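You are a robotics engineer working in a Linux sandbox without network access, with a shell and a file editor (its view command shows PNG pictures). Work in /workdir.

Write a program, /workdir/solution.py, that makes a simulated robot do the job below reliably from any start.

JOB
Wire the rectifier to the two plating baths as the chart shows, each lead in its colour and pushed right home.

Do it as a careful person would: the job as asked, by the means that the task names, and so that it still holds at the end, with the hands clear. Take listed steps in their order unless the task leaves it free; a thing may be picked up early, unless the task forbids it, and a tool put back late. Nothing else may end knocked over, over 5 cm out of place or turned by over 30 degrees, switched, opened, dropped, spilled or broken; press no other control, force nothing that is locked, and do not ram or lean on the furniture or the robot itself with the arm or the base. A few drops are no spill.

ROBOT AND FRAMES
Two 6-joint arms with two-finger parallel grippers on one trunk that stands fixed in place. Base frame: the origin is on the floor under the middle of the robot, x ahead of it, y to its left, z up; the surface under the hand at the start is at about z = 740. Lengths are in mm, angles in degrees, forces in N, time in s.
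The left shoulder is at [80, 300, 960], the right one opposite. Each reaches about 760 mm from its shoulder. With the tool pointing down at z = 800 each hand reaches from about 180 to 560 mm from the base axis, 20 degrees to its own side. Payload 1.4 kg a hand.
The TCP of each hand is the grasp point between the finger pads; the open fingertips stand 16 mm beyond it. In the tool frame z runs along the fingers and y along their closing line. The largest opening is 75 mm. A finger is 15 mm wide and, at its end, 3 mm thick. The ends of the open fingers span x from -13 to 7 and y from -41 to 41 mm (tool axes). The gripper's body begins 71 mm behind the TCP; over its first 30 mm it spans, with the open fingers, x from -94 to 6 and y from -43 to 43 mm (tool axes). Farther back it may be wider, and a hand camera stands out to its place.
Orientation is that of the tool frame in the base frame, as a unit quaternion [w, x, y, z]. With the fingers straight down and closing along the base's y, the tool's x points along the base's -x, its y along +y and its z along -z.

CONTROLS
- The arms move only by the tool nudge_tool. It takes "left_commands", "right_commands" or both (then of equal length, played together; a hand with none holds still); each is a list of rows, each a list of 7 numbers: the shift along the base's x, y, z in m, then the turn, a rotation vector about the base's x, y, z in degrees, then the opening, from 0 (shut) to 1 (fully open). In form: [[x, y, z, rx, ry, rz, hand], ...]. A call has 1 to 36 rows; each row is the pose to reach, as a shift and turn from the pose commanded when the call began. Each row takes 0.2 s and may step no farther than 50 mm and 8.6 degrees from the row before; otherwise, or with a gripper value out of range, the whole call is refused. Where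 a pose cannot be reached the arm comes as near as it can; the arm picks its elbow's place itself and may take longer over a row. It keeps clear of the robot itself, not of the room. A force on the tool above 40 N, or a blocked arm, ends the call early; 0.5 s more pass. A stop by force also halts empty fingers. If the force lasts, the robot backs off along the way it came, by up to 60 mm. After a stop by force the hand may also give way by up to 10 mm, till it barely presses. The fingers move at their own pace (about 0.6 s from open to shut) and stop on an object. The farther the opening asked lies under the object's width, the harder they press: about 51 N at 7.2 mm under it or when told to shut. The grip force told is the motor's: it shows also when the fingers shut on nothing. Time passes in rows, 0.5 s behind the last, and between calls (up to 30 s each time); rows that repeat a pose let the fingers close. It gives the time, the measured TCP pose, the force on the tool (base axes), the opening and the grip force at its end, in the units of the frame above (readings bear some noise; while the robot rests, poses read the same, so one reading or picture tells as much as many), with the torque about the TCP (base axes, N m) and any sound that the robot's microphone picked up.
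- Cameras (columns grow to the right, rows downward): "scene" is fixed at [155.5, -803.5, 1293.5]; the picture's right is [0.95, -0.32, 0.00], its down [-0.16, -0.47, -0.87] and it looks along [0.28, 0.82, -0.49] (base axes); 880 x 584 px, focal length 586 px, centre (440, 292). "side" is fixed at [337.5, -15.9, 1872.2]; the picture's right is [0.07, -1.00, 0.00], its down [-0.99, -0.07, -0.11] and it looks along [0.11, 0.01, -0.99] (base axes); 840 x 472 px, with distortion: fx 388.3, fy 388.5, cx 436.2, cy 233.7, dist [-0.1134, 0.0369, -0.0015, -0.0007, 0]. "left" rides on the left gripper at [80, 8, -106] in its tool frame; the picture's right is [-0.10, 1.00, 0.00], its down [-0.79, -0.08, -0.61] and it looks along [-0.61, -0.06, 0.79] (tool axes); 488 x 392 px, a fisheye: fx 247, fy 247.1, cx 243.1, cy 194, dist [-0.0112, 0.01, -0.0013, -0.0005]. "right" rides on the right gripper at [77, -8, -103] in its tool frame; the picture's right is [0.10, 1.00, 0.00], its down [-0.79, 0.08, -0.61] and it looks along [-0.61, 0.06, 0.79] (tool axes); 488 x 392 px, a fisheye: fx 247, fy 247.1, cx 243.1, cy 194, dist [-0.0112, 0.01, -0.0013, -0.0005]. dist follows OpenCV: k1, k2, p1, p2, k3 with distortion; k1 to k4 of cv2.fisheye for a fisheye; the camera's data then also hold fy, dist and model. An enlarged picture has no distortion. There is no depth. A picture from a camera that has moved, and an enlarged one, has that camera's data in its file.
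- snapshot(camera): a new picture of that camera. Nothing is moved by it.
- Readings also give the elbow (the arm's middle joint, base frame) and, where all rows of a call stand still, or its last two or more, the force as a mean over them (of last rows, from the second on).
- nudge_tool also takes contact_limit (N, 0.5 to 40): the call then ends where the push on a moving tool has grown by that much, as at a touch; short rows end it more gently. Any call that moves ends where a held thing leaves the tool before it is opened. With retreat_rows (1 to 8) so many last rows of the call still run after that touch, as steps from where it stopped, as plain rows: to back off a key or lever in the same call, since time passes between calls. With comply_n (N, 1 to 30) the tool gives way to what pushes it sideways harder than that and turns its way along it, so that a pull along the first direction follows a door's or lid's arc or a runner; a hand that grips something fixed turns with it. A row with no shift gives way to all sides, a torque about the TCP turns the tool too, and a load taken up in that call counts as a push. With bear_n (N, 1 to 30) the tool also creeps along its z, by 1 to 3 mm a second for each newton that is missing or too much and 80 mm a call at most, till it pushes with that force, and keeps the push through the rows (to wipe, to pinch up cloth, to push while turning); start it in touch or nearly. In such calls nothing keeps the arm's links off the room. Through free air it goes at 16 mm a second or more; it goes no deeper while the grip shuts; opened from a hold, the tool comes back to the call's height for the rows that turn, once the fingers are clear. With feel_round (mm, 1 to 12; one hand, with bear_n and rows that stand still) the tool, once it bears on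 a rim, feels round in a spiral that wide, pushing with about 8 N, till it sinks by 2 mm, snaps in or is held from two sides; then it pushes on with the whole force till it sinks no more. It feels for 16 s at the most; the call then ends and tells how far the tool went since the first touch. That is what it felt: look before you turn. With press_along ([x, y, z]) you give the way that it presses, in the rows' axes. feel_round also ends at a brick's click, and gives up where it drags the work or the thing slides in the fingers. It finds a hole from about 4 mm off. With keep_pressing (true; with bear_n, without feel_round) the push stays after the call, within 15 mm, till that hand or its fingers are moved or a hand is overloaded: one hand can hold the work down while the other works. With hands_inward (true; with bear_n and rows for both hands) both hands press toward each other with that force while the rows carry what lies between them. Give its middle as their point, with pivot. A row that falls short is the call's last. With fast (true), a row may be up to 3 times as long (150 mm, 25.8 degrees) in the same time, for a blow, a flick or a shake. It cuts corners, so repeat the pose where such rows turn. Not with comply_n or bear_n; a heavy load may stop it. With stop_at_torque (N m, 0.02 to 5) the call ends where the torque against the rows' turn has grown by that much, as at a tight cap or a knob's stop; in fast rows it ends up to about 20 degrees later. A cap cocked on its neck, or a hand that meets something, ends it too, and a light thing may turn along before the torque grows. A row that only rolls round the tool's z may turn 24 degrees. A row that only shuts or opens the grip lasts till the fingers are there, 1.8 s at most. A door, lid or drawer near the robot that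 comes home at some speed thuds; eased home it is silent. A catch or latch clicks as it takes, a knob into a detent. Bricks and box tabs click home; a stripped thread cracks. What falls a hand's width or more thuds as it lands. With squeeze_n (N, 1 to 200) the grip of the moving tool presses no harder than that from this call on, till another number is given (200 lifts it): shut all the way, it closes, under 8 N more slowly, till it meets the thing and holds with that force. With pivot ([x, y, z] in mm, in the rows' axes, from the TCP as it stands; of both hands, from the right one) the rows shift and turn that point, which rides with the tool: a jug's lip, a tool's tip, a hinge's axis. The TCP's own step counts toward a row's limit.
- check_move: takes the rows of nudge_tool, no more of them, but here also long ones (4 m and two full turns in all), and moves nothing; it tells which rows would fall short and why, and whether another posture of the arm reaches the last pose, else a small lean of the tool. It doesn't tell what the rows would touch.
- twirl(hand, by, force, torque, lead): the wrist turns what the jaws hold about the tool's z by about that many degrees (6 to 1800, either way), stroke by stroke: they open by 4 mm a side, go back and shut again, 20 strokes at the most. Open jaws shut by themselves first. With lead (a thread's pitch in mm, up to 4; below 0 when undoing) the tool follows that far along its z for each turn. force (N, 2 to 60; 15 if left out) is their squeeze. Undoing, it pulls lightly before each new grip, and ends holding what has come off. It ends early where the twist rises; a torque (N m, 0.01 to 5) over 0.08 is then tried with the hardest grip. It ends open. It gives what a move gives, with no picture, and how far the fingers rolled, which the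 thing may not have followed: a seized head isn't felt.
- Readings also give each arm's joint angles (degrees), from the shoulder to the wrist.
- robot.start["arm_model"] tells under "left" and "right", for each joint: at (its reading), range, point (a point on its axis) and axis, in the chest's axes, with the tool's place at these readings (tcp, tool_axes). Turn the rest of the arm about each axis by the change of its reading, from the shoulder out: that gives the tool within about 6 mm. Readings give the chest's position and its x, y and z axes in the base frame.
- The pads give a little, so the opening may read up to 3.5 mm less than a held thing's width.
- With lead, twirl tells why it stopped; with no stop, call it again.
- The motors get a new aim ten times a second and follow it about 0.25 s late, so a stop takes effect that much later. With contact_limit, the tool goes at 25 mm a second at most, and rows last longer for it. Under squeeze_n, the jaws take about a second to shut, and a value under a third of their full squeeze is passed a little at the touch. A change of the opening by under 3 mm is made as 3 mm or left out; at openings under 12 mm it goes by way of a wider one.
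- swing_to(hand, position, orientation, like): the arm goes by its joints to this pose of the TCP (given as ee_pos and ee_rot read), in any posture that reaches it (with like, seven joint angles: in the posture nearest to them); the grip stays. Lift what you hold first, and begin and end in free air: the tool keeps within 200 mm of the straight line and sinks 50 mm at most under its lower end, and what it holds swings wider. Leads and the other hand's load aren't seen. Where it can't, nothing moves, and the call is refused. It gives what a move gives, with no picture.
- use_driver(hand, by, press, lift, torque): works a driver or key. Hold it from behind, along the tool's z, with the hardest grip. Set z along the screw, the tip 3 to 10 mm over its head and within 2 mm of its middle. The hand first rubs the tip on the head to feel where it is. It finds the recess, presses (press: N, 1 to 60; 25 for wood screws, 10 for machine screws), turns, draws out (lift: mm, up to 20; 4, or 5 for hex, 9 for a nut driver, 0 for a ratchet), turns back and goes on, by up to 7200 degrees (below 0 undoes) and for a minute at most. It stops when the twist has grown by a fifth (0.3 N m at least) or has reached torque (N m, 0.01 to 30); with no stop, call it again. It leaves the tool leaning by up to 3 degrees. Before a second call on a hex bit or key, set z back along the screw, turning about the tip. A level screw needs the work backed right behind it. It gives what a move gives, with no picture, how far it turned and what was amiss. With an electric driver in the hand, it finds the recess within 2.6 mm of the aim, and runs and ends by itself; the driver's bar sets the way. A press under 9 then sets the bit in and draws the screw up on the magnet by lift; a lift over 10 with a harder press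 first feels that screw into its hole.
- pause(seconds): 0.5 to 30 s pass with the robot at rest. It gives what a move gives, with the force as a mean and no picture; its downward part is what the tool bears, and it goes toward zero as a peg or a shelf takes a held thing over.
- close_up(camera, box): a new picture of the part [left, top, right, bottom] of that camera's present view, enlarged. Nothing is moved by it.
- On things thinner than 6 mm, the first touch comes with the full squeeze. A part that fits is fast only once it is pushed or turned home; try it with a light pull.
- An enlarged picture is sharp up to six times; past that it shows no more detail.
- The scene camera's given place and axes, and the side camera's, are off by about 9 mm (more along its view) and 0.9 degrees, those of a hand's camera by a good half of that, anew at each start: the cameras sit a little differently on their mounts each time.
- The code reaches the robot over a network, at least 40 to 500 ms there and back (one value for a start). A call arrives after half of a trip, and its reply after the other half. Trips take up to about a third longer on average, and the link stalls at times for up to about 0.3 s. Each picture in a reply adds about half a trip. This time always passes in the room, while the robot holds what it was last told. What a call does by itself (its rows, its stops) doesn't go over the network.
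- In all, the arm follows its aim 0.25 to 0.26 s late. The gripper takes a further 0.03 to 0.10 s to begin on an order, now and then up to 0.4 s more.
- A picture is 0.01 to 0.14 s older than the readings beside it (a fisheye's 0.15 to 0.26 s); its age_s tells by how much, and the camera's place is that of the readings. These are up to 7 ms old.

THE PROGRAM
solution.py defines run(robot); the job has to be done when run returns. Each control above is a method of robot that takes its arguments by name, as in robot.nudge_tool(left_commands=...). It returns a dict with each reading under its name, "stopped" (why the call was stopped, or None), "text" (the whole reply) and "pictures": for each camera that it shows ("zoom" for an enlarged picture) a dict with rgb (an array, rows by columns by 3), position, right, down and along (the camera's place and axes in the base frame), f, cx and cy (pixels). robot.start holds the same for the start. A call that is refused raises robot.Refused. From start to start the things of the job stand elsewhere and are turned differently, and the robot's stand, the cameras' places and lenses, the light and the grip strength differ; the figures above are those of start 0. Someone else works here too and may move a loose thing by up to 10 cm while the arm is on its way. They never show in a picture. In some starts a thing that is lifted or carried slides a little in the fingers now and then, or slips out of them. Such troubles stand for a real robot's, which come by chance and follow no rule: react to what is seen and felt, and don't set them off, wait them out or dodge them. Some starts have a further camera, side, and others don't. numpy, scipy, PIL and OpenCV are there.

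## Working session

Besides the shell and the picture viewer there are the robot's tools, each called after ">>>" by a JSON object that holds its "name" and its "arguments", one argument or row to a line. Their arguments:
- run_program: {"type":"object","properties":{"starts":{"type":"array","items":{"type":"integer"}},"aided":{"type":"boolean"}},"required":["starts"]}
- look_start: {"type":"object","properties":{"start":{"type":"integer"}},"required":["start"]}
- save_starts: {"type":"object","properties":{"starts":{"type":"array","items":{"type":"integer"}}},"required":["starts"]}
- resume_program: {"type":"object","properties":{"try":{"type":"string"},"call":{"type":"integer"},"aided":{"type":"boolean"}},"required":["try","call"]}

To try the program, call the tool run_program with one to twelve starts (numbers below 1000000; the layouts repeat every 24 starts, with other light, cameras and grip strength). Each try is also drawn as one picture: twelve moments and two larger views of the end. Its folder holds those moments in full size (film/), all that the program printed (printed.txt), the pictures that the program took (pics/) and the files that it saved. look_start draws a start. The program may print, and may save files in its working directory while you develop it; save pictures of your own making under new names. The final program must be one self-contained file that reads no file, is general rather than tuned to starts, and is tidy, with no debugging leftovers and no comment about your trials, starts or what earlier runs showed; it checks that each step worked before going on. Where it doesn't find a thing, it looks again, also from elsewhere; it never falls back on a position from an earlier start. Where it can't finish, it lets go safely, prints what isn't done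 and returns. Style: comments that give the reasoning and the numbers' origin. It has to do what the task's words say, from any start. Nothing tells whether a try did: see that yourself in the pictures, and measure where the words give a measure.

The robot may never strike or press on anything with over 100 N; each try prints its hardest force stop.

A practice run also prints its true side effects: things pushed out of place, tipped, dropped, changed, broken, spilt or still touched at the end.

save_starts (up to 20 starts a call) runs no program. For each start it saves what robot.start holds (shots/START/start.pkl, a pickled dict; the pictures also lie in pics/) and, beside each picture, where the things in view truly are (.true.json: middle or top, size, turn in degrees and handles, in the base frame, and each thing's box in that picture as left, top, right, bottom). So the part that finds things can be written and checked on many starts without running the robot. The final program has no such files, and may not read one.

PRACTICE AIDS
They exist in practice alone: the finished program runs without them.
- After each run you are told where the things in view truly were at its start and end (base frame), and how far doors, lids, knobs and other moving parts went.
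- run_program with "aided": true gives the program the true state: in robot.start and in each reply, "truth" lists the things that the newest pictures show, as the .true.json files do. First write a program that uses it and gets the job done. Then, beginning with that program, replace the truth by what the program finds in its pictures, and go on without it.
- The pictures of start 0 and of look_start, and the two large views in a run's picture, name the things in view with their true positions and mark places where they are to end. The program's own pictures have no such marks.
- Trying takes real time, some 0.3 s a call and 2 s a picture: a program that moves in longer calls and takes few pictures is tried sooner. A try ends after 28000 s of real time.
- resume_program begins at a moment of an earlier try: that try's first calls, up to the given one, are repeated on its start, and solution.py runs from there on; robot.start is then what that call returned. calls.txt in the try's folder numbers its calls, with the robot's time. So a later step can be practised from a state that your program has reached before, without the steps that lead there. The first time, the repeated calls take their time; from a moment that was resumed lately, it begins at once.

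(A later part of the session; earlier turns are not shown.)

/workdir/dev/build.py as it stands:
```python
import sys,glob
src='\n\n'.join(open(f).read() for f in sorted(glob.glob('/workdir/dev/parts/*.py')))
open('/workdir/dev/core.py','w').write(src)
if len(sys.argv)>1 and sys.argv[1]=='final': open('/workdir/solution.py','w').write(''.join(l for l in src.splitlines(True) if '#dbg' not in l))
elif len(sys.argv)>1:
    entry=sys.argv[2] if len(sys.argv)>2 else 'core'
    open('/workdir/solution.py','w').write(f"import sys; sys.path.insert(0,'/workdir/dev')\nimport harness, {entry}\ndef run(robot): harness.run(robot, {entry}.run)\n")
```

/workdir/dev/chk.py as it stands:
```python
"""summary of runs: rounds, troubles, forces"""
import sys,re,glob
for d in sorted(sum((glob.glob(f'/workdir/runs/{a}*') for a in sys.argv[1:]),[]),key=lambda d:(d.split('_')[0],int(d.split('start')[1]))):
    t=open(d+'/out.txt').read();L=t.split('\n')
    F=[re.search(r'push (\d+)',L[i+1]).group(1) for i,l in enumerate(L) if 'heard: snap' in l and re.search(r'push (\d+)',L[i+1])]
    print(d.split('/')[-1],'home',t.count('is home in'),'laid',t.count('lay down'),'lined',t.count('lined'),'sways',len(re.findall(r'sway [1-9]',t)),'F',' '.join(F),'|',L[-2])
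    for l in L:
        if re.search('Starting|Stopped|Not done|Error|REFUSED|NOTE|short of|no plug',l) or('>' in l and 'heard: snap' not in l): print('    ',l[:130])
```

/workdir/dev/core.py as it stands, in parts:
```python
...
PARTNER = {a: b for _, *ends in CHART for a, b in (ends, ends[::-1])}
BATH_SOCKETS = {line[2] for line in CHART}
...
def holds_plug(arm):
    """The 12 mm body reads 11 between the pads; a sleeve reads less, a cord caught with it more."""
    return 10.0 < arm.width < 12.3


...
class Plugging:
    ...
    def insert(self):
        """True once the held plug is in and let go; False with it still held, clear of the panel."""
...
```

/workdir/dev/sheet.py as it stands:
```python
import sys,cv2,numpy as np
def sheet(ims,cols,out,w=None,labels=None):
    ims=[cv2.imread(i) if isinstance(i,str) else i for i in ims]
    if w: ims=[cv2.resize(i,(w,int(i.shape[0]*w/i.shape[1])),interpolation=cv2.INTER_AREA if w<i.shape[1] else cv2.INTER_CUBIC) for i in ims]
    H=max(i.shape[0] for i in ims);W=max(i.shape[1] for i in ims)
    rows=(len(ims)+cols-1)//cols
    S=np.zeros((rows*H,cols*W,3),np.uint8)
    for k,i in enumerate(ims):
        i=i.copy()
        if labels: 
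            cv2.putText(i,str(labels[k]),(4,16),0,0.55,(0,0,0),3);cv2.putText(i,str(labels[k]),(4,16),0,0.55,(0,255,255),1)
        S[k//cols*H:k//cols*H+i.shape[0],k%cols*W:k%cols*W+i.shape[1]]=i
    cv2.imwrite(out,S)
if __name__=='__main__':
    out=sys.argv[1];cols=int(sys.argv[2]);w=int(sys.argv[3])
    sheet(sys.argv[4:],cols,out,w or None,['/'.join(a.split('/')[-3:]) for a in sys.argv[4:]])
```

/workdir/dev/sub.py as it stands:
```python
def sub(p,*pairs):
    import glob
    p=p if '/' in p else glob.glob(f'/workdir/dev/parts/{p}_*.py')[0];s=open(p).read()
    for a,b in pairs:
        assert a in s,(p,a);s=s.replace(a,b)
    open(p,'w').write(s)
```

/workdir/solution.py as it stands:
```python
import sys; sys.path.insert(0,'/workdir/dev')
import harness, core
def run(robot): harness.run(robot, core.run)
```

```bash
cd /workdir; cat dev/parts/d_sight.py
```

```text
# ---------------------------------------------------------------------------------------------------
# Finding plugs and following cords
# ---------------------------------------------------------------------------------------------------
# The middle of a plug's body, the way its pin points, and how well the picture bears that out (0 to 1).
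Plug = namedtuple("Plug", "colour middle axis score")

BRASS = len(COLOURS)


def tints(view, point, span=40):
    """How red, black, yellow and brassy each pixel is, from 0 to 1, for things about as far off as point.

    As shares of the ground's red, green and blue, red is (1.06, 0.39, 0.38), black (0.38, 0.37, 0.39),
    yellow (1.08, 1.03, 0.33) and brass about (0.94, 0.81, 0.48). Shadows stay above 0.6. The ground is
    sought within span mm.
    """
    red, green, blue = cv2.split(whitened(view.rgb, span * view.focal[0] / distance(point, view.place)))
    return cv2.merge([ramp(red - green - np.abs(green - blue), 0.12, 0.48), ramp(np.maximum(red, green), 0.70, 0.45),
                      ramp(green - blue, 0.15, 0.5), ramp((green - blue) / (green + blue + 0.1), 0.03, 0.13)])


def newly_covered(view, earlier, row):
    """How surely each pixel shows a thing that an earlier view from there lacks, and not just a shadow."""
    points = view.meet(np.indices(view.rgb.shape[1::-1]).T, row.middle, row.inward)
    now, then = (np.log(cv2.GaussianBlur(v.sample(points), (0, 0), 1.2) + 12) for v in (view, earlier))
    change = now - then - np.median(now - then, (0, 1))
    return ramp(np.max([np.ptp(change, axis=-1), change.max(-1), -change.min(-1) - 0.25], 0), 0.06, 0.2)


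def plug_stencils(colour, axis, plane, ray, step, rear, front):
    """What a plug's plastic and its pin cover of a plane when seen along a ray, as matched filters.

    The plug lies in the plane, and only its part from rear to front counts. Each stencil is positive
    inside the outline and negative just outside, and a perfect match sums to 1.
    """
    normal = np.cross(*plane)
    frame = np.array([axis, np.cross(normal, axis), normal])
    half = int(42 / step)
    circle = np.array([level(a)[:2] for a in range(0, 360, 30)]) + 1e-6
    square = 4 * np.sign(circle) + 2 * circle      # the body's edges are rounded by 2 mm

    def outline(*sections):
        points = np.vstack([np.c_[np.full(len(ring), along), ring] for along, ring in sections]) @ frame
        flat = (points - np.outer(points @ normal / (ray @ normal), ray)) @ plane.T / step + half
        fine = np.zeros((4 * half + 2,) * 2, np.uint8)
        cv2.fillConvexPoly(fine, cv2.convexHull(np.int32(np.round((2 * flat + 0.5) * 16))), 1, shift=4)
        return cv2.resize(np.float32(fine), None, fx=0.5, fy=0.5, interpolation=cv2.INTER_AREA)

    plastic = outline((max(rear, 1 - BODY_HALF), square), (BODY_HALF - 1.5, square), (BODY_HALF, 0.75 * square))
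    if rear < -BODY_HALF:
        plastic = np.maximum(plastic, outline((-BODY_HALF, 4.5 * circle), (-TAIL, 3 * circle)))
    pin = outline((BODY_HALF, PIN_RADIUS * circle), (TIP - 1.5, PIN_RADIUS * circle), (TIP - 0.2, 0.9 * circle))
    # A yellow plug's own cord looks like a pin, but goes on where a pin ends.
    beyond = outline((TIP + 2, 3 * circle), (TIP + 9, 4 * circle)) * (colour == "yellow")
    along = (np.indices(pin.shape).T - half) @ plane @ axis * step
    stencils = []
    for cover, bare, blur in ((plastic, 0, 3.0), (pin * (1 - plastic), beyond * (1 - pin), 2.0)):
        stencil = cover - 0.7 * cv2.GaussianBlur(cover, (0, 0), blur / step) * (1 - plastic * (1 - cover)) - 0.5 * bare
        stencil *= (rear + 2 < along) & (along < front)
        stencils.append(stencil / max(1, np.sum(stencil * cover)))
    return stencils


def match_plug(view, tint, colour, origin, plane, reach, angles, step, rear=-TAIL, front=np.inf):
    """The best place within reach of origin, and the best of the angles, for a plug that lies in a plane."""
    spare = int(reach / step)
    half = int(42 / step) + spare
    sheet = view.sample(origin + (np.indices((2 * half + 1,) * 2).T - half) * step @ plane, tint)
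    layers = [np.ascontiguousarray(sheet[..., k]) for k in (COLOURS.index(colour), BRASS)]
    found = []
    for angle in angles:
        axis = level(angle)[:2] @ plane
        plastic, pin = (cv2.matchTemplate(layer, stencil, cv2.TM_CCORR) for layer, stencil
                        in zip(layers, plug_stencils(colour, axis, plane, origin - view.place, step, rear, front)))
        _, score, _, spot = cv2.minMaxLoc(0.65 * plastic + 0.35 * pin)
        found.append(Plug(colour, origin + (np.array(spot) - spare) * step @ plane, axis, score))
    return max(found, key=lambda plug: plug.score)


def find_lying_plug(view, tint, colour, near, reach, headings):
    flat = np.eye(3)[:2]
    rough = match_plug(view, tint, colour, near, flat, reach, headings, 1.0)
    if rough.score < 0.35:
        return rough
    return match_plug(view, tint, colour, rough.middle, flat, 2, heading_of(rough.axis) + np.arange(-6, 7, 1.5), 0.5)


def find_disc(view, tint, colour, row, near):
    """Where on the panel a socket's disc shows, and how clearly."""
    step, spare, half = 0.2, 25, 80
    plane = np.array([row.left, UP])
    sheet = view.sample(near + (np.indices((2 * (half + spare) + 1,) * 2).T - half - spare) * step @ plane,
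                        tint[..., COLOURS.index(colour)])
    out = np.hypot(*(np.indices((2 * half + 1,) * 2) - half)) * step - DISC_RADIUS
    stencil = np.float32(-out * np.exp(-out ** 2 / 2))
    _, score, _, spot = cv2.minMaxLoc(cv2.matchTemplate(sheet, stencil / stencil[stencil > 0].sum(), cv2.TM_CCORR))
    return near + (np.array(spot) - spare) * step @ plane, score


def standing_out(view, row, name):
    """By how much the plug in a socket stands out from right home; None if none is seen in it.

    Plug and disc have one colour, so the body's rear shoulder is measured against the disc's rim. The
    shoulder is rounder than its stencil, which makes a flush plug seem 1.4 +- 0.4 mm too deep.
    """
    hole, colour = row.socket(name), SOCKETS[name][0]
    tint = ramp(tints(view, hole), 0.2, 0.45)
    disc = find_disc(view, tint, colour, row, hole)[0]
    across = unit(np.cross(row.inward, hole - view.place))
    plug = max((match_plug(view, tint, colour, disc - (BODY_HALF + 4) * row.inward,
                           np.array([row.inward, turn(np.radians(roll) * row.inward) @ across]), 8, [0], 0.25, front=-3)
                for roll in range(-45, 45, 15)), key=lambda plug: plug.score)
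    return row.before(plug.middle) - BODY_HALF + 1.4 if plug.score > 0.35 else None


class BenchMap:
    """What lies before the panels, from pictures taken high above it."""

    DEPTH, BEHIND, HALF_WIDTH = 300, 60, 700    # the bench's front edge is 300 mm before the panels

    def __init__(self, row, views):
        self.row, self.views = row, views
        self.tints = [tints(view, view.meet(np.array(view.rgb.shape[1::-1]) / 2, PLUG_Z * UP, UP)) for view in views]
        self.points = row.place(*np.mgrid[-self.BEHIND:self.DEPTH, -self.HALF_WIDTH:self.HALF_WIDTH], 2)
        self.sheet = np.max([view.sample(self.points, tint) for view, tint in zip(views, self.tints)], 0)
        self.covered = self.sheet[..., :BRASS].max(-1)
        self.crowding = cv2.GaussianBlur(self.covered, (0, 0), 12)

    def read(self, layer, points):
        return ndimage.map_coordinates(layer, [self.row.before(points) + self.BEHIND,
                                               self.row.leftward(points) + self.HALF_WIDTH], order=1, mode="nearest")

    def clutter(self, point):
        """The share of the bench near a point that is covered; a single cord makes 0.15."""
        return self.read(self.crowding, point[None])[0]

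    def plugs(self, colour, count):
        """The best plugs of a colour that lie on the bench, count at the most."""
        bulk = cv2.GaussianBlur(self.sheet[..., COLOURS.index(colour)], (0, 0), 5)
        # Farther back, the map shows the units' faces and not the bench.
        bulk *= self.row.before(self.points) > np.where(np.abs(self.row.leftward(self.points)) < 415, -12, -40)
        bulk *= unit_clearance(self.row, self.points) > 3
        found = []
        for _ in range(3 * count + 10 if count else 0):
            _, peak, _, (x, y) = cv2.minMaxLoc(bulk)
            if peak < 0.5:      # a single cord reaches 0.4, a plug 0.8
                break
            cv2.circle(bulk, (x, y), 14, 0, -1)
            near = np.r_[self.points[y, x, :2], PLUG_Z]
            for view, tint in zip(self.views, self.tints):
                if view.shows(near):
                    plug = find_lying_plug(view, tint, colour, near, 14, range(0, 360, 10))
                    span = plug.middle + np.outer([-TIP, 0, TIP], plug.axis)
                    if view.shows(span) and all(unit_clearance(self.row, span[1:]) > [0, -6]):
                        found.append(plug)
        plugs = []
        for plug in sorted(found, key=lambda plug: -plug.score):
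            known = any(abs((plug.middle - other.middle) @ other.axis) < 30
                        and abs(np.cross(plug.middle - other.middle, other.axis)[2]) < 10 for other in plugs)
            if plug.score > 0.62 and not known:     # a bare plug scores 0.75 or more, bunched cords up to 0.6
                plugs.append(plug)
        return plugs[:count]

    def walk_cord(self, plug):
        """Yields the length walked from a plug's tail and the likeliest spots, directions and costs there.

        This beam search goes in steps of 5 mm. It pays for leaving the colour and for bending, which
        keeps it straight on at crossings.
        """
        stride, beam = 5.0, 1200
        own = cv2.GaussianBlur(self.sheet[..., COLOURS.index(plug.colour)], (0, 0), 1)
        stray = ramp(own, 0.8, 0.2) * (1.5 - 1.2 * self.covered)     # it may run on under another cord
        bends = np.radians([0, -5, 5, -11, 11, -20, 20])
        spots, ways, costs = self._goal(plug)[0][None], np.radians([heading_of(-plug.axis)]), np.zeros(1)
        for walked in np.arange(stride, CORD_LENGTH + 60, stride):
            ways = (ways[:, None] + bends).ravel()
            steps = np.c_[np.cos(ways), np.sin(ways), 0 * ways]
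            spots = np.repeat(spots, len(bends), 0) + stride * steps
            costs = (costs[:, None] + (bends / 0.35) ** 2).ravel() + self.read(stray, spots)
            order = np.argsort(costs)
            cells = np.round(np.c_[spots[order, :2] / 2, ways[order] / 0.15]) @ [1e7, 1e3, 1]
            keep = order[np.sort(np.unique(cells, return_index=True)[1])[:beam]]
            spots, ways, costs = spots[keep], ways[keep], costs[keep]
            yield walked, spots, steps[keep], costs

    def cord_costs(self, plug, ends):
        """For each of the other ends, how badly the best cord from this plug to it fits the pictures."""
        goals = [self._goal(end) for end in ends]
        best = np.full(len(ends), 40.0)
        for walked, spots, steps, costs in self.walk_cord(plug):
            for k, (end, (goal, slack)) in enumerate(zip(ends, goals)):
                misfit = np.sum((spots - goal)[:, :2] ** 2, 1) / 36 + 8 * (1 - steps @ end.axis)
                best[k] = min(best[k], np.min(costs + misfit) + ((walked - CORD_LENGTH) / slack) ** 2)
        return best

    def _goal(self, plug):
        """Where a plug's tail shows on the map, and how far the cord's length may seem off up to there."""
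        tail = plug.middle - TAIL * plug.axis
        if tail[2] < PLUG_Z + 10:
            return tail, 8.0
        view = min(self.views, key=lambda view: distance(view.place, tail))
        return view.place + (tail - view.place) * (view.place[2] - BENCH) / (view.place[2] - tail[2]), 30.0
```

```bash
cd /workdir; grep -n '12\.3\|> 13\|>= 10\|ROUNDS\|-50 if\|-25 -' dev/parts/*.py; cat dev/sub.py; ls runs | tail -5
```

```text
dev/parts/f_hold.py:45:    return 10.0 < arm.width < 12.3
dev/parts/h_job.py:85:        if task.socket not in BATH_SOCKETS or PARTNER[task.socket] in self.seated or len(self.attempts) >= 10:
dev/parts/h_job.py:102:            return -25 - before / 25
dev/parts/h_job.py:185:            plans += self.grasps(task._replace(plug=plug, cost=-50 if hanging else 60), "tug", handle, CORD_HOLDS,
dev/parts/h_job.py:237:    ROUNDS = 36         # ten plugs, and room for shifting, slips and misses
dev/parts/h_job.py:246:        for round_number in range(self.ROUNDS):
dev/parts/h_job.py:318:        lift = 3.5 if widths and widths[-1] > 13 else 0.0
def sub(p,*pairs):
    import glob
    p=p if '/' in p else glob.glob(f'/workdir/dev/parts/{p}_*.py')[0];s=open(p).read()
    for a,b in pairs:
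        assert a in s,(p,a);s=s.replace(a,b)
    open(p,'w').write(s)
033_start121
034_start110
034_start114
034_start119
034_start121
```

```bash
cd /workdir/dev; python3 - <<'E'
from sub import sub
sub('f',('''def holds_plug(arm):
    """The 12 mm body reads 11 between the pads; a sleeve reads less, a cord caught with it more."""
    return 10.0 < arm.width < 12.3''','''def holds_plug(arm):
    return THINNEST < arm.width < THICKEST'''),
('''
# How the hand stands''','''# The 12 mm body reads 11 +- 0.4 between the pads. A sleeve reads less, a cord caught with it 12 or more.
THINNEST, THICKEST = 9.8, 11.7

# How the hand stands'''))
sub('h',('''    def needs_drawing(self, task):
        """Whether this is the bath's end of a loose lead that still reaches into the other bath's side."""
        if task.socket not in BATH_SOCKETS or PARTNER[task.socket] in self.seated or len(self.attempts) >= 10:''',
'''    def goes_at(self, task):
        return sum(old.task.socket == task.socket for old, _ in self.attempts)

    def needs_drawing(self, task):
        """Whether this is the bath's end of a loose lead that still reaches into the other bath's side.

        Leads that cross drag each other back by their plugs, so it may take a few goes to part them.
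        """
        if task.socket not in BATH_SOCKETS or PARTNER[task.socket] in self.seated or self.goes_at(task) >= 4:'''),
('return -25 - before / 25','return -70 + 12 * self.goes_at(task) - before / 25'),
('cost=-50 if','cost=-120 if'),
('ROUNDS = 36         # ten plugs, and room for shifting, slips and misses','ROUNDS = 50         # ten plugs, and room for drawing, shifting, slips and misses'),
('widths[-1] > 13','widths[-1] > THICKEST'),('widths[-1] < 10','widths[-1] < THINNEST'))
E
cd ..; python3 dev/build.py dev; python3 -c "
import sys;sys.path.insert(0,'dev');import core"
```

```text
(no output)
```

>>> {"name": "run_program", "arguments": {
  "starts": [48,58,60,70,50,51,52,53],
  "aided": true
}}

```text
start 48: the program ran to its end; ended at 1577 s after 945 calls; force stops 0; side effects: none; picture: runs/035_start48/film.png
truly, at the start (base frame, mm): red lead middle [512.0, 156.0, 743.0]; red plug middle [503.0, 406.0, 746.0], turned 156.0 degrees; red plug middle [505.0, -95.0, 746.0], turned -1.0 degrees; black lead middle [378.0, 120.0, 742.0]; black plug middle [388.0, 352.0, 746.0], turned 152.0 degrees; black plug middle [336.0, -119.0, 746.0], turned 95.0 degrees; yellow lead middle [501.0, 70.0, 743.0]; yellow plug middle [483.0, 312.0, 746.0], turned -31.0 degrees; yellow plug middle [484.0, -179.0, 746.0], turned 113.0 degrees; black lead middle [316.0, -136.0, 742.0]; black plug middle [289.0, 114.0, 746.0], turned 88.0 degrees; black plug middle [342.0, -387.0, 746.0], turned 78.0 degrees; red lead middle [383.0, 16.0, 743.0]; red plug middle [299.0, 231.0, 746.0], turned 28.0 degrees; red plug middle [342.0, -223.0, 746.0], turned 71.0 degrees
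truly, at the end (base frame, mm): red lead middle [470.0, 141.0, 778.0]; red plug middle [529.0, 320.0, 785.0], turned -59.0 degrees; red plug middle [529.0, 112.0, 785.0], turned -110.0 degrees; black lead middle [403.0, 143.0, 757.0]; black plug middle [529.0, 250.0, 785.0], turned -39.0 degrees; black plug middle [529.0, 56.0, 785.0], turned 135.0 degrees; yellow lead middle [463.0, -96.0, 764.0]; yellow plug middle [529.0, -112.0, 785.0], turned 87.0 degrees; yellow plug middle [529.0, -237.0, 785.0], turned 145.0 degrees; black lead middle [407.0, -184.0, 760.0]; black plug middle [529.0, -56.0, 785.0], turned 40.0 degrees; black plug middle [529.0, -295.0, 785.0], turned 151.0 degrees; red lead middle [437.0, -179.0, 759.0]; red plug middle [529.0, 0.0, 785.0], turned 32.0 degrees; red plug middle [529.0, -353.0, 785.0], turned -145.0 degrees

start 58: the program ran to its end; ended at 1610 s after 939 calls; force stops 0; side effects: none; picture: runs/035_start58/film.png
truly, at the start (base frame, mm): red lead middle [447.0, 75.0, 743.0]; red plug middle [354.0, 308.0, 746.0], turned 98.0 degrees; red plug middle [527.0, -163.0, 746.0], turned 10.0 degrees; black lead middle [378.0, 52.0, 743.0]; black plug middle [429.0, 298.0, 746.0], turned 87.0 degrees; black plug middle [333.0, -196.0, 746.0], turned 39.0 degrees; yellow lead middle [477.0, -43.0, 742.0]; yellow plug middle [420.0, 198.0, 749.0], turned -175.0 degrees; yellow plug middle [517.0, -290.0, 746.0], turned 26.0 degrees; black lead middle [317.0, -277.0, 742.0]; black plug middle [299.0, -25.0, 746.0], turned 85.0 degrees; black plug middle [334.0, -528.0, 746.0], turned 77.0 degrees; red lead middle [492.0, -12.0, 743.0]; red plug middle [516.0, 238.0, 746.0], turned 113.0 degrees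; red plug middle [451.0, -261.0, 746.0], turned 6.0 degrees
truly, at the end (base frame, mm): red lead middle [404.0, 152.0, 761.0]; red plug middle [529.0, 270.0, 785.0], turned 149.0 degrees; red plug middle [529.0, 62.0, 785.0], turned -117.0 degrees; black lead middle [401.0, 100.0, 761.0]; black plug middle [529.0, 200.0, 785.0], turned 49.0 degrees; black plug middle [529.0, 6.0, 785.0], turned -172.0 degrees; yellow lead middle [424.0, -277.0, 757.0]; yellow plug middle [529.0, -162.0, 785.0], turned -114.0 degrees; yellow plug middle [529.0, -287.0, 785.0], turned 128.0 degrees; black lead middle [456.0, -216.0, 758.0]; black plug middle [529.0, -106.0, 785.0], turned -84.0 degrees; black plug middle [529.0, -345.0, 785.0], turned 104.0 degrees; red lead middle [435.0, -229.0, 760.0]; red plug middle [529.0, -50.0, 785.0], turned 3.0 degrees; red plug middle [529.0, -403.0, 785.0], turned 109.0 degrees

start 60: the program ran to its end; ended at 1176 s after 679 calls; force stops 0; side effects: none; picture: runs/035_start60/film.png
truly, at the start (base frame, mm): red lead middle [501.0, 179.0, 742.0]; red plug middle [547.0, 425.0, 746.0], turned 4.0 degrees; red plug middle [453.0, -67.0, 746.0], turned 11.0 degrees; black lead middle [348.0, 92.0, 743.0]; black plug middle [354.0, 344.0, 746.0], turned -61.0 degrees; black plug middle [331.0, -160.0, 746.0], turned -99.0 degrees; yellow lead middle [481.0, -103.0, 742.0]; yellow plug middle [518.0, 144.0, 746.0], turned -19.0 degrees; yellow plug middle [442.0, -349.0, 746.0], turned -9.0 degrees; black lead middle [352.0, -183.0, 742.0]; black plug middle [287.0, 61.0, 746.0], turned 168.0 degrees; black plug middle [416.0, -427.0, 746.0], turned 91.0 degrees; red lead middle [489.0, 12.0, 744.0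]; red plug middle [484.0, 264.0, 746.0], turned -39.0 degrees; red plug middle [503.0, -239.0, 746.0], turned 28.0 degrees
truly, at the end (base frame, mm): red lead middle [403.0, 208.0, 760.0]; red plug middle [529.0, 320.0, 785.0], turned 38.0 degrees; red plug middle [529.0, 112.0, 785.0], turned 158.0 degrees; black lead middle [402.0, 143.0, 761.0]; black plug middle [529.0, 250.0, 785.0], turned -5.0 degrees; black plug middle [529.0, 56.0, 785.0], turned 170.0 degrees; yellow lead middle [415.0, -219.0, 760.0]; yellow plug middle [529.0, -112.0, 785.0], turned 29.0 degrees; yellow plug middle [529.0, -237.0, 785.0], turned 116.0 degrees; black lead middle [407.0, -182.0, 761.0]; black plug middle [529.0, -56.0, 785.0], turned -56.0 degrees; black plug middle [529.0, -295.0, 785.0], turned 60.0 degrees; red lead middle [434.0, -179.0, 764.0]; red plug middle [529.0, 0.0, 785.0], turned -47.0 degrees; red plug middle [529.0, -353.0, 785.0], turned -6.0 degrees

start 70: the program ran to its end; ended at 1156 s after 704 calls; force stops 0; side effects: none; picture: runs/035_start70/film.png
truly, at the start (base frame, mm): red lead middle [440.0, 135.0, 742.0]; red plug middle [481.0, 384.0, 746.0], turned 68.0 degrees; red plug middle [389.0, -112.0, 746.0], turned 69.0 degrees; black lead middle [262.0, 76.0, 742.0]; black plug middle [233.0, 327.0, 746.0], turned 90.0 degrees; black plug middle [291.0, -174.0, 746.0], turned 79.0 degrees; yellow lead middle [419.0, -75.0, 742.0]; yellow plug middle [467.0, 172.0, 746.0], turned 21.0 degrees; yellow plug middle [368.0, -321.0, 746.0], turned 103.0 degrees; black lead middle [241.0, -59.0, 742.0]; black plug middle [236.0, 193.0, 746.0], turned 85.0 degrees; black plug middle [246.0, -311.0, 746.0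], turned 73.0 degrees; red lead middle [362.0, 3.0, 743.0]; red plug middle [311.0, 249.0, 746.0], turned 66.0 degrees; red plug middle [409.0, -245.0, 746.0], turned -79.0 degrees
truly, at the end (base frame, mm): red lead middle [353.0, 257.0, 760.0]; red plug middle [479.0, 370.0, 785.0], turned -77.0 degrees; red plug middle [479.0, 162.0, 785.0], turned 151.0 degrees; black lead middle [352.0, 194.0, 761.0]; black plug middle [479.0, 300.0, 785.0], turned 57.0 degrees; black plug middle [479.0, 106.0, 785.0], turned -129.0 degrees; yellow lead middle [363.0, -164.0, 760.0]; yellow plug middle [479.0, -62.0, 785.0], turned -68.0 degrees; yellow plug middle [479.0, -187.0, 785.0], turned 109.0 degrees; black lead middle [357.0, -132.0, 761.0]; black plug middle [479.0, -6.0, 785.0], turned -74.0 degrees; black plug middle [479.0, -245.0, 785.0], turned 129.0 degrees; red lead middle [384.0, -129.0, 764.0]; red plug middle [479.0, 50.0, 785.0], turned -11.0 degrees; red plug middle [479.0, -303.0, 785.0], turned 70.0 degrees

start 50: the program ran to its end; ended at 1019 s after 622 calls; force stops 0; side effects: none; picture: runs/035_start50/film.png
truly, at the start (base frame, mm): red lead middle [449.0, 2.0, 742.0]; red plug middle [441.0, 254.0, 746.0], turned 100.0 degrees; red plug middle [457.0, -250.0, 746.0], turned 70.0 degrees; black lead middle [358.0, 53.0, 742.0]; black plug middle [389.0, 303.0, 746.0], turned 77.0 degrees; black plug middle [327.0, -197.0, 746.0], turned 65.0 degrees; yellow lead middle [405.0, -40.0, 742.0]; yellow plug middle [407.0, 212.0, 746.0], turned 89.0 degrees; yellow plug middle [403.0, -292.0, 746.0], turned 89.0 degrees; black lead middle [306.0, -84.0, 742.0]; black plug middle [312.0, 168.0, 746.0],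 turned 82.0 degrees; black plug middle [300.0, -336.0, 746.0], turned 71.0 degrees; red lead middle [413.0, -262.0, 743.0]; red plug middle [397.0, -10.0, 746.0], turned -86.0 degrees; red plug middle [427.0, -513.0, 746.0], turned 66.0 degrees
truly, at the end (base frame, mm): red lead middle [403.0, 157.0, 760.0]; red plug middle [529.0, 270.0, 785.0], turned 135.0 degrees; red plug middle [529.0, 62.0, 785.0], turned -153.0 degrees; black lead middle [407.0, -232.0, 761.0]; black plug middle [529.0, -106.0, 785.0], turned -4.0 degrees; black plug middle [529.0, -345.0, 785.0], turned 87.0 degrees; yellow lead middle [412.0, -265.0, 759.0]; yellow plug middle [529.0, -162.0, 785.0], turned -44.0 degrees; yellow plug middle [529.0, -287.0, 785.0], turned 129.0 degrees; black lead middle [402.0, 93.0, 761.0]; black plug middle [529.0, 200.0, 785.0], turned 53.0 degrees; black plug middle [529.0, 6.0, 785.0], turned 174.0 degrees; red lead middle [433.0, -229.0, 764.0]; red plug middle [529.0, -50.0, 785.0], turned -46.0 degrees; red plug middle [529.0, -403.0, 785.0], turned -89.0 degrees

start 51: the program ran to its end; ended at 1404 s after 750 calls; force stops 0; side effects: none; picture: runs/035_start51/film.png
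truly, at the start (base frame, mm): red lead middle [416.0, 55.0, 742.0]; red plug middle [441.0, 306.0, 746.0], turned 100.0 degrees; red plug middle [396.0, -196.0, 746.0], turned 13.0 degrees; black lead middle [337.0, 125.0, 743.0]; black plug middle [376.0, 362.0, 746.0], turned 169.0 degrees; black plug middle [293.0, -114.0, 746.0], turned 161.0 degrees; yellow lead middle [329.0, 26.0, 742.0]; yellow plug middle [323.0, 278.0, 746.0], turned 95.0 degrees; yellow plug middle [335.0, -226.0, 746.0], turned 100.0 degrees; black lead middle [254.0, -150.0, 742.0]; black plug middle [258.0, 102.0, 746.0], turned 83.0 degrees; black plug middle [250.0, -402.0, 746.0], turned 71.0 degrees; red lead middle [453.0, -168.0, 742.0]; red plug middle [435.0, 83.0, 746.0], turned 105.0 degrees; red plug middle [473.0, -419.0, 746.0], turned 82.0 degrees
truly, at the end (base frame, mm): red lead middle [353.0, 208.0, 761.0]; red plug middle [479.0, 320.0, 785.0], turned -178.0 degrees; red plug middle [479.0, 112.0, 785.0], turned -120.0 degrees; black lead middle [352.0, 144.0, 761.0]; black plug middle [479.0, 250.0, 785.0], turned -22.0 degrees; black plug middle [479.0, 56.0, 785.0], turned -159.0 degrees; yellow lead middle [353.0, -197.0, 760.0]; yellow plug middle [479.0, -112.0, 785.0], turned 25.0 degrees; yellow plug middle [479.0, -237.0, 785.0], turned 94.0 degrees; black lead middle [356.0, -181.0, 765.0]; black plug middle [479.0, -56.0, 785.0], turned -50.0 degrees; black plug middle [479.0, -295.0, 785.0], turned 58.0 degrees; red lead middle [387.0, -180.0, 759.0]; red plug middle [479.0, 0.0, 785.0], turned -51.0 degrees; red plug middle [479.0, -353.0, 785.0], turned 164.0 degrees

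start 52: the program ran to its end; ended at 1274 s after 657 calls; force stops 0; side effects: none; picture: runs/035_start52/film.png
truly, at the start (base frame, mm): red lead middle [424.0, 74.0, 742.0]; red plug middle [459.0, 324.0, 746.0], turned 75.0 degrees; red plug middle [401.0, -177.0, 746.0], turned 74.0 degrees; black lead middle [296.0, 202.0, 742.0]; black plug middle [287.0, 453.0, 746.0], turned 86.0 degrees; black plug middle [305.0, -50.0, 746.0], turned 74.0 degrees; yellow lead middle [451.0, -43.0, 742.0]; yellow plug middle [462.0, 209.0, 746.0], turned 82.0 degrees; yellow plug middle [444.0, -295.0, 746.0], turned 94.0 degrees; black lead middle [240.0, -81.0, 742.0]; black plug middle [248.0, 171.0, 746.0], turned 82.0 degrees; black plug middle [231.0, -333.0, 746.0], turned 70.0 degrees; red lead middle [363.0, -38.0, 742.0]; red plug middle [345.0, 213.0, 746.0], turned 102.0 degrees; red plug middle [381.0, -290.0, 746.0], turned 73.0 degrees
truly, at the end (base frame, mm): red lead middle [353.0, 258.0, 760.0]; red plug middle [479.0, 370.0, 785.0], turned -37.0 degrees; red plug middle [479.0, 162.0, 785.0], turned -142.0 degrees; black lead middle [352.0, 194.0, 761.0]; black plug middle [479.0, 300.0, 785.0], turned 73.0 degrees; black plug middle [479.0, 106.0, 785.0], turned -134.0 degrees; yellow lead middle [355.0, -144.0, 761.0]; yellow plug middle [479.0, -62.0, 785.0], turned -48.0 degrees; yellow plug middle [479.0, -187.0, 785.0], turned 154.0 degrees; black lead middle [357.0, -138.0, 762.0]; black plug middle [479.0, -6.0, 785.0], turned -13.0 degrees; black plug middle [479.0, -245.0, 785.0], turned 80.0 degrees; red lead middle [386.0, -129.0, 759.0]; red plug middle [479.0, 50.0, 785.0], turned 4.0 degrees; red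 plug middle [479.0, -303.0, 785.0], turned 3.0 degrees

start 53: the program ran to its end; ended at 1317 s after 693 calls; force stops 0; side effects: none; picture: runs/035_start53/film.png
truly, at the start (base frame, mm): red lead middle [482.0, -5.0, 742.0]; red plug middle [509.0, 246.0, 746.0], turned 92.0 degrees; red plug middle [456.0, -255.0, 746.0], turned 53.0 degrees; black lead middle [330.0, 29.0, 742.0]; black plug middle [316.0, 280.0, 746.0], turned 87.0 degrees; black plug middle [344.0, -223.0, 746.0], turned 75.0 degrees; yellow lead middle [416.0, -42.0, 742.0]; yellow plug middle [411.0, 210.0, 746.0], turned 84.0 degrees; yellow plug middle [421.0, -294.0, 746.0], turned 96.0 degrees; black lead middle [387.0, -208.0, 742.0]; black plug middle [397.0, 44.0, 746.0], turned 81.0 degrees; black plug middle [377.0, -460.0, 746.0], turned 70.0 degrees; red lead middle [498.0, -171.0, 743.0]; red plug middle [486.0, 81.0, 746.0], turned -86.0 degrees; red plug middle [509.0, -423.0, 746.0], turned 85.0 degrees
truly, at the end (base frame, mm): red lead middle [403.0, 207.0, 760.0]; red plug middle [529.0, 320.0, 785.0], turned 100.0 degrees; red plug middle [529.0, 112.0, 785.0], turned 171.0 degrees; black lead middle [402.0, 144.0, 761.0]; black plug middle [529.0, 250.0, 785.0], turned 67.0 degrees; black plug middle [529.0, 56.0, 785.0], turned 165.0 degrees; yellow lead middle [402.0, -195.0, 760.0]; yellow plug middle [529.0, -112.0, 785.0], turned -63.0 degrees; yellow plug middle [529.0, -237.0, 785.0], turned 118.0 degrees; black lead middle [406.0, -181.0, 764.0]; black plug middle [529.0, -56.0, 785.0], turned -13.0 degrees; black plug middle [529.0, -295.0, 785.0], turned 179.0 degrees; red lead middle [436.0, -180.0, 759.0]; red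 plug middle [529.0, 0.0, 785.0], turned -65.0 degrees; red plug middle [529.0, -353.0, 785.0], turned 155.0 degrees
```

```bash
cd /workdir; python3 dev/chk.py 035; dev/o 035 48 | grep -v loose | cut -c1-80;  dev/o 035 58 | grep -v loose | cut -c1-80
```

```text
035_start48 home 20 laid 16 lined 10 sways 2 F 11 16 16 16 14 16 19 19 14 14 |  945 wall 2297 cpu 320
      503    > stopped in row 7 (left hand): the arm was blocked (hand on something outside); the commanded pose is now the measured on
035_start50 home 20 laid 4 lined 10 sways 3 F 11 19 19 14 16 16 19 14 19 14 |  622 wall 1496 cpu 156
035_start51 home 20 laid 9 lined 10 sways 1 F 14 19 14 11 16 21 14 14 16 |  750 wall 1834 cpu 219
035_start52 home 20 laid 5 lined 10 sways 5 F 16 14 14 19 14 19 19 14 19 14 |  657 wall 1605 cpu 164
035_start53 home 20 laid 7 lined 10 sways 1 F 14 16 14 11 16 21 19 16 14 16 |  693 wall 1718 cpu 191
035_start58 home 20 laid 15 lined 10 sways 2 F 11 16 16 19 14 14 16 14 14 14 |  939 wall 2556 cpu 346
      534 Starting this step over: the left hand has no proper hold (opening 0.0 mm).
035_start60 home 20 laid 6 lined 10 sways 4 F 19 16 14 14 16 19 21 16 16 |  679 wall 1655 cpu 194
035_start70 home 20 laid 5 lined 10 sways 1 F 16 16 14 14 16 16 14 14 11 14 |  704 wall 1636 cpu 212
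      176 Starting this step over: the right hand has no proper hold (opening 1.0 mm).
      196    > stopped in row 3 (left hand): the held thing left the tool; the commanded pose is now the measured one
      196 Starting this step over: the left hand's move ended early (stopped in row 3 (left hand): the held thing left the tool; the co
      216 Starting this step over: the left hand has no proper hold (opening 0.0 mm).
  65    plan draw [ 345. -386.] gold work right (10, 0, 0) -76.7
  89    plan draw [ 347. -218.] gold anode right (10, 180, 0) -76.6
 115    plan draw [391. 348.] degreasing work left (10, 0, 0) -74.8
 140    plan draw [ 489. -180.] gold probe right (10, 0, 0) -71.0
 168    plan draw [497. 264.] degreasing anode left (10, 0, -16) -70.1
 196    plan draw [ 393. -401.] gold anode right (10, 0, 0) -62.8
 219    plan draw [370. 463.] degreasing work left (10, 0, 0) -63.7
 242    plan draw [ 439. -296.] gold probe right (10, 0, 0) -61.0
 268    plan draw [431. 298.] degreasing anode left (10, 0, 0) -61.2
 294    plan draw [ 403. -302.] gold probe right (10, 0, 0) -50.4
 322    plan draw [401. 303.] degreasing anode left (10, 0, 0) -50.4
 348    plan draw [ 368. -405.] gold anode right (10, 0, 0) -49.3
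 374    plan draw [342. 467.] degreasing work left (10, 0, 0) -50.3
 397    plan draw [ 389. -312.] gold probe right (10, 0, 0) -36.5
 422    plan draw [389. 314.] degreasing anode left (10, 0, 0) -36.4
 448    plan draw [ 407. -378.] gold anode right (10, 0, 0) -35.7
 471    plan plug [417.  62.] A+ left (42.0, 0, 0) -6.5
 503    > stopped in row 7 (left hand): the arm was blocked (hand on something o
 536    plan plug [407. 179.] temp right (42.0, 0, -16) -5.8
 582    plan plug [326. 134.] A- left (42.0, 0, 0) -0.6
 622    plan plug [306. -44.] B- right (42.0, 0, 0) -0.3
 662    plan plug [328.  11.] B+ right (42.0, 0, 0) 4.2
 702    plan plug [317. 447.] degreasing work left (42.0, 0, 0) 25.0
 748    plan plug [ 387. -310.] gold probe right (42.0, 21, -16) 27.3
 787    plan plug [ 344. -458.] gold work right (42.0, 0, 0) 28.5
 832    plan plug [297. 214.] degreasing anode left (42.0, -7, 23) 32.4
 875    plan plug [ 370. -420.] gold anode right (42.0, 0, 0) 34.5
 945 All five leads are plugged in.
 945 wall 2297 cpu 320
  65    plan draw [ 323. -531.] gold work right (10, 0, 0) -77.0
  88    plan draw [355. 300.] degreasing anode left (10, 0, 0) -76.2
 114    plan draw [429. 288.] degreasing work left (10, 0, 0) -73.2
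 138    plan draw [ 447. -258.] gold anode right (10, 0, 0) -72.2
 168    plan draw [ 510. -292.] gold probe right (42.0, 0, 16) -69.2
 196    plan draw [390. 311.] degreasing anode left (10, 0, 0) -62.8
 222    plan draw [ 397. -434.] gold anode right (10, 0, 0) -62.1
 246    plan draw [ 439. -434.] gold probe right (10, 0, 0) -60.4
 270    plan draw [380. 401.] degreasing anode left (10, 0, 0) -51.2
 293    plan draw [ 326. -437.] gold anode right (10, 0, 0) -52.9
 316    plan draw [352. 415.] degreasing anode left (10, 0, 0) -40.4
 340    plan draw [ 307. -445.] gold anode right (10, 0, 0) -39.2
 367    plan plug [339. -81.] A+ left (42.0, 0, 0) -5.5
 413    plan plug [ 317. -141.] temp right (42.0, 0, 0) -5.4
 456    plan plug [315.  11.] A- left (42.0, 0, 0) -0.5
 498    plan shift [ 475. -150.] B- left (42.0, 180, 16) 1.1
 521    plan plug [ 329. -122.] B- left (42.0, 7, 8) 0.4
 534 Starting this step over: the left hand has no proper hold (opening 0.0 mm).
 544    plan shift [ 319. -113.] B- left (10, 0, 0) 3.3
 570    plan draw [ 383. -334.] gold work right (10, 0, 0) -62.7
 594    plan plug [ 350. -350.] B- right (42.0, 0, 0) -1.1
 639    plan plug [376. -64.] B+ right (42.0, 0, 0) 3.4
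 680    plan plug [ 413. -579.] gold probe right (42.0, 0, 0) 22.5
 722    plan plug [409. 416.] degreasing work left (42.0, 0, 0) 23.9
 766    plan plug [ 339. -417.] gold work right (42.0, 14, -16) 29.8
 806    plan plug [318. 420.] degreasing anode left (42.0, 0, 0) 30.9
 853    plan plug [ 303. -465.] gold anode right (42.0, 0, 0) 34.4
 939 All five leads are plugged in.
 939 wall 2556 cpu 346
```

```bash
cd /workdir; d=runs/035_start48/d; e=runs/035_start58/d; python3 dev/sheet.py /workdir/v/a.png 2 900 $d/0065_map.jpg $d/0168_map.jpg $d/0196_map.jpg $d/0294_map.jpg $d/0471_map.jpg $d/0536_map.jpg $d/0582_map.jpg $d/0875_map.jpg $e/0065_map.jpg $e/0196_map.jpg $e/0293_map.jpg $e/0367_map.jpg $e/0456_map.jpg $e/0498_map.jpg
```

```text
(no output)
```

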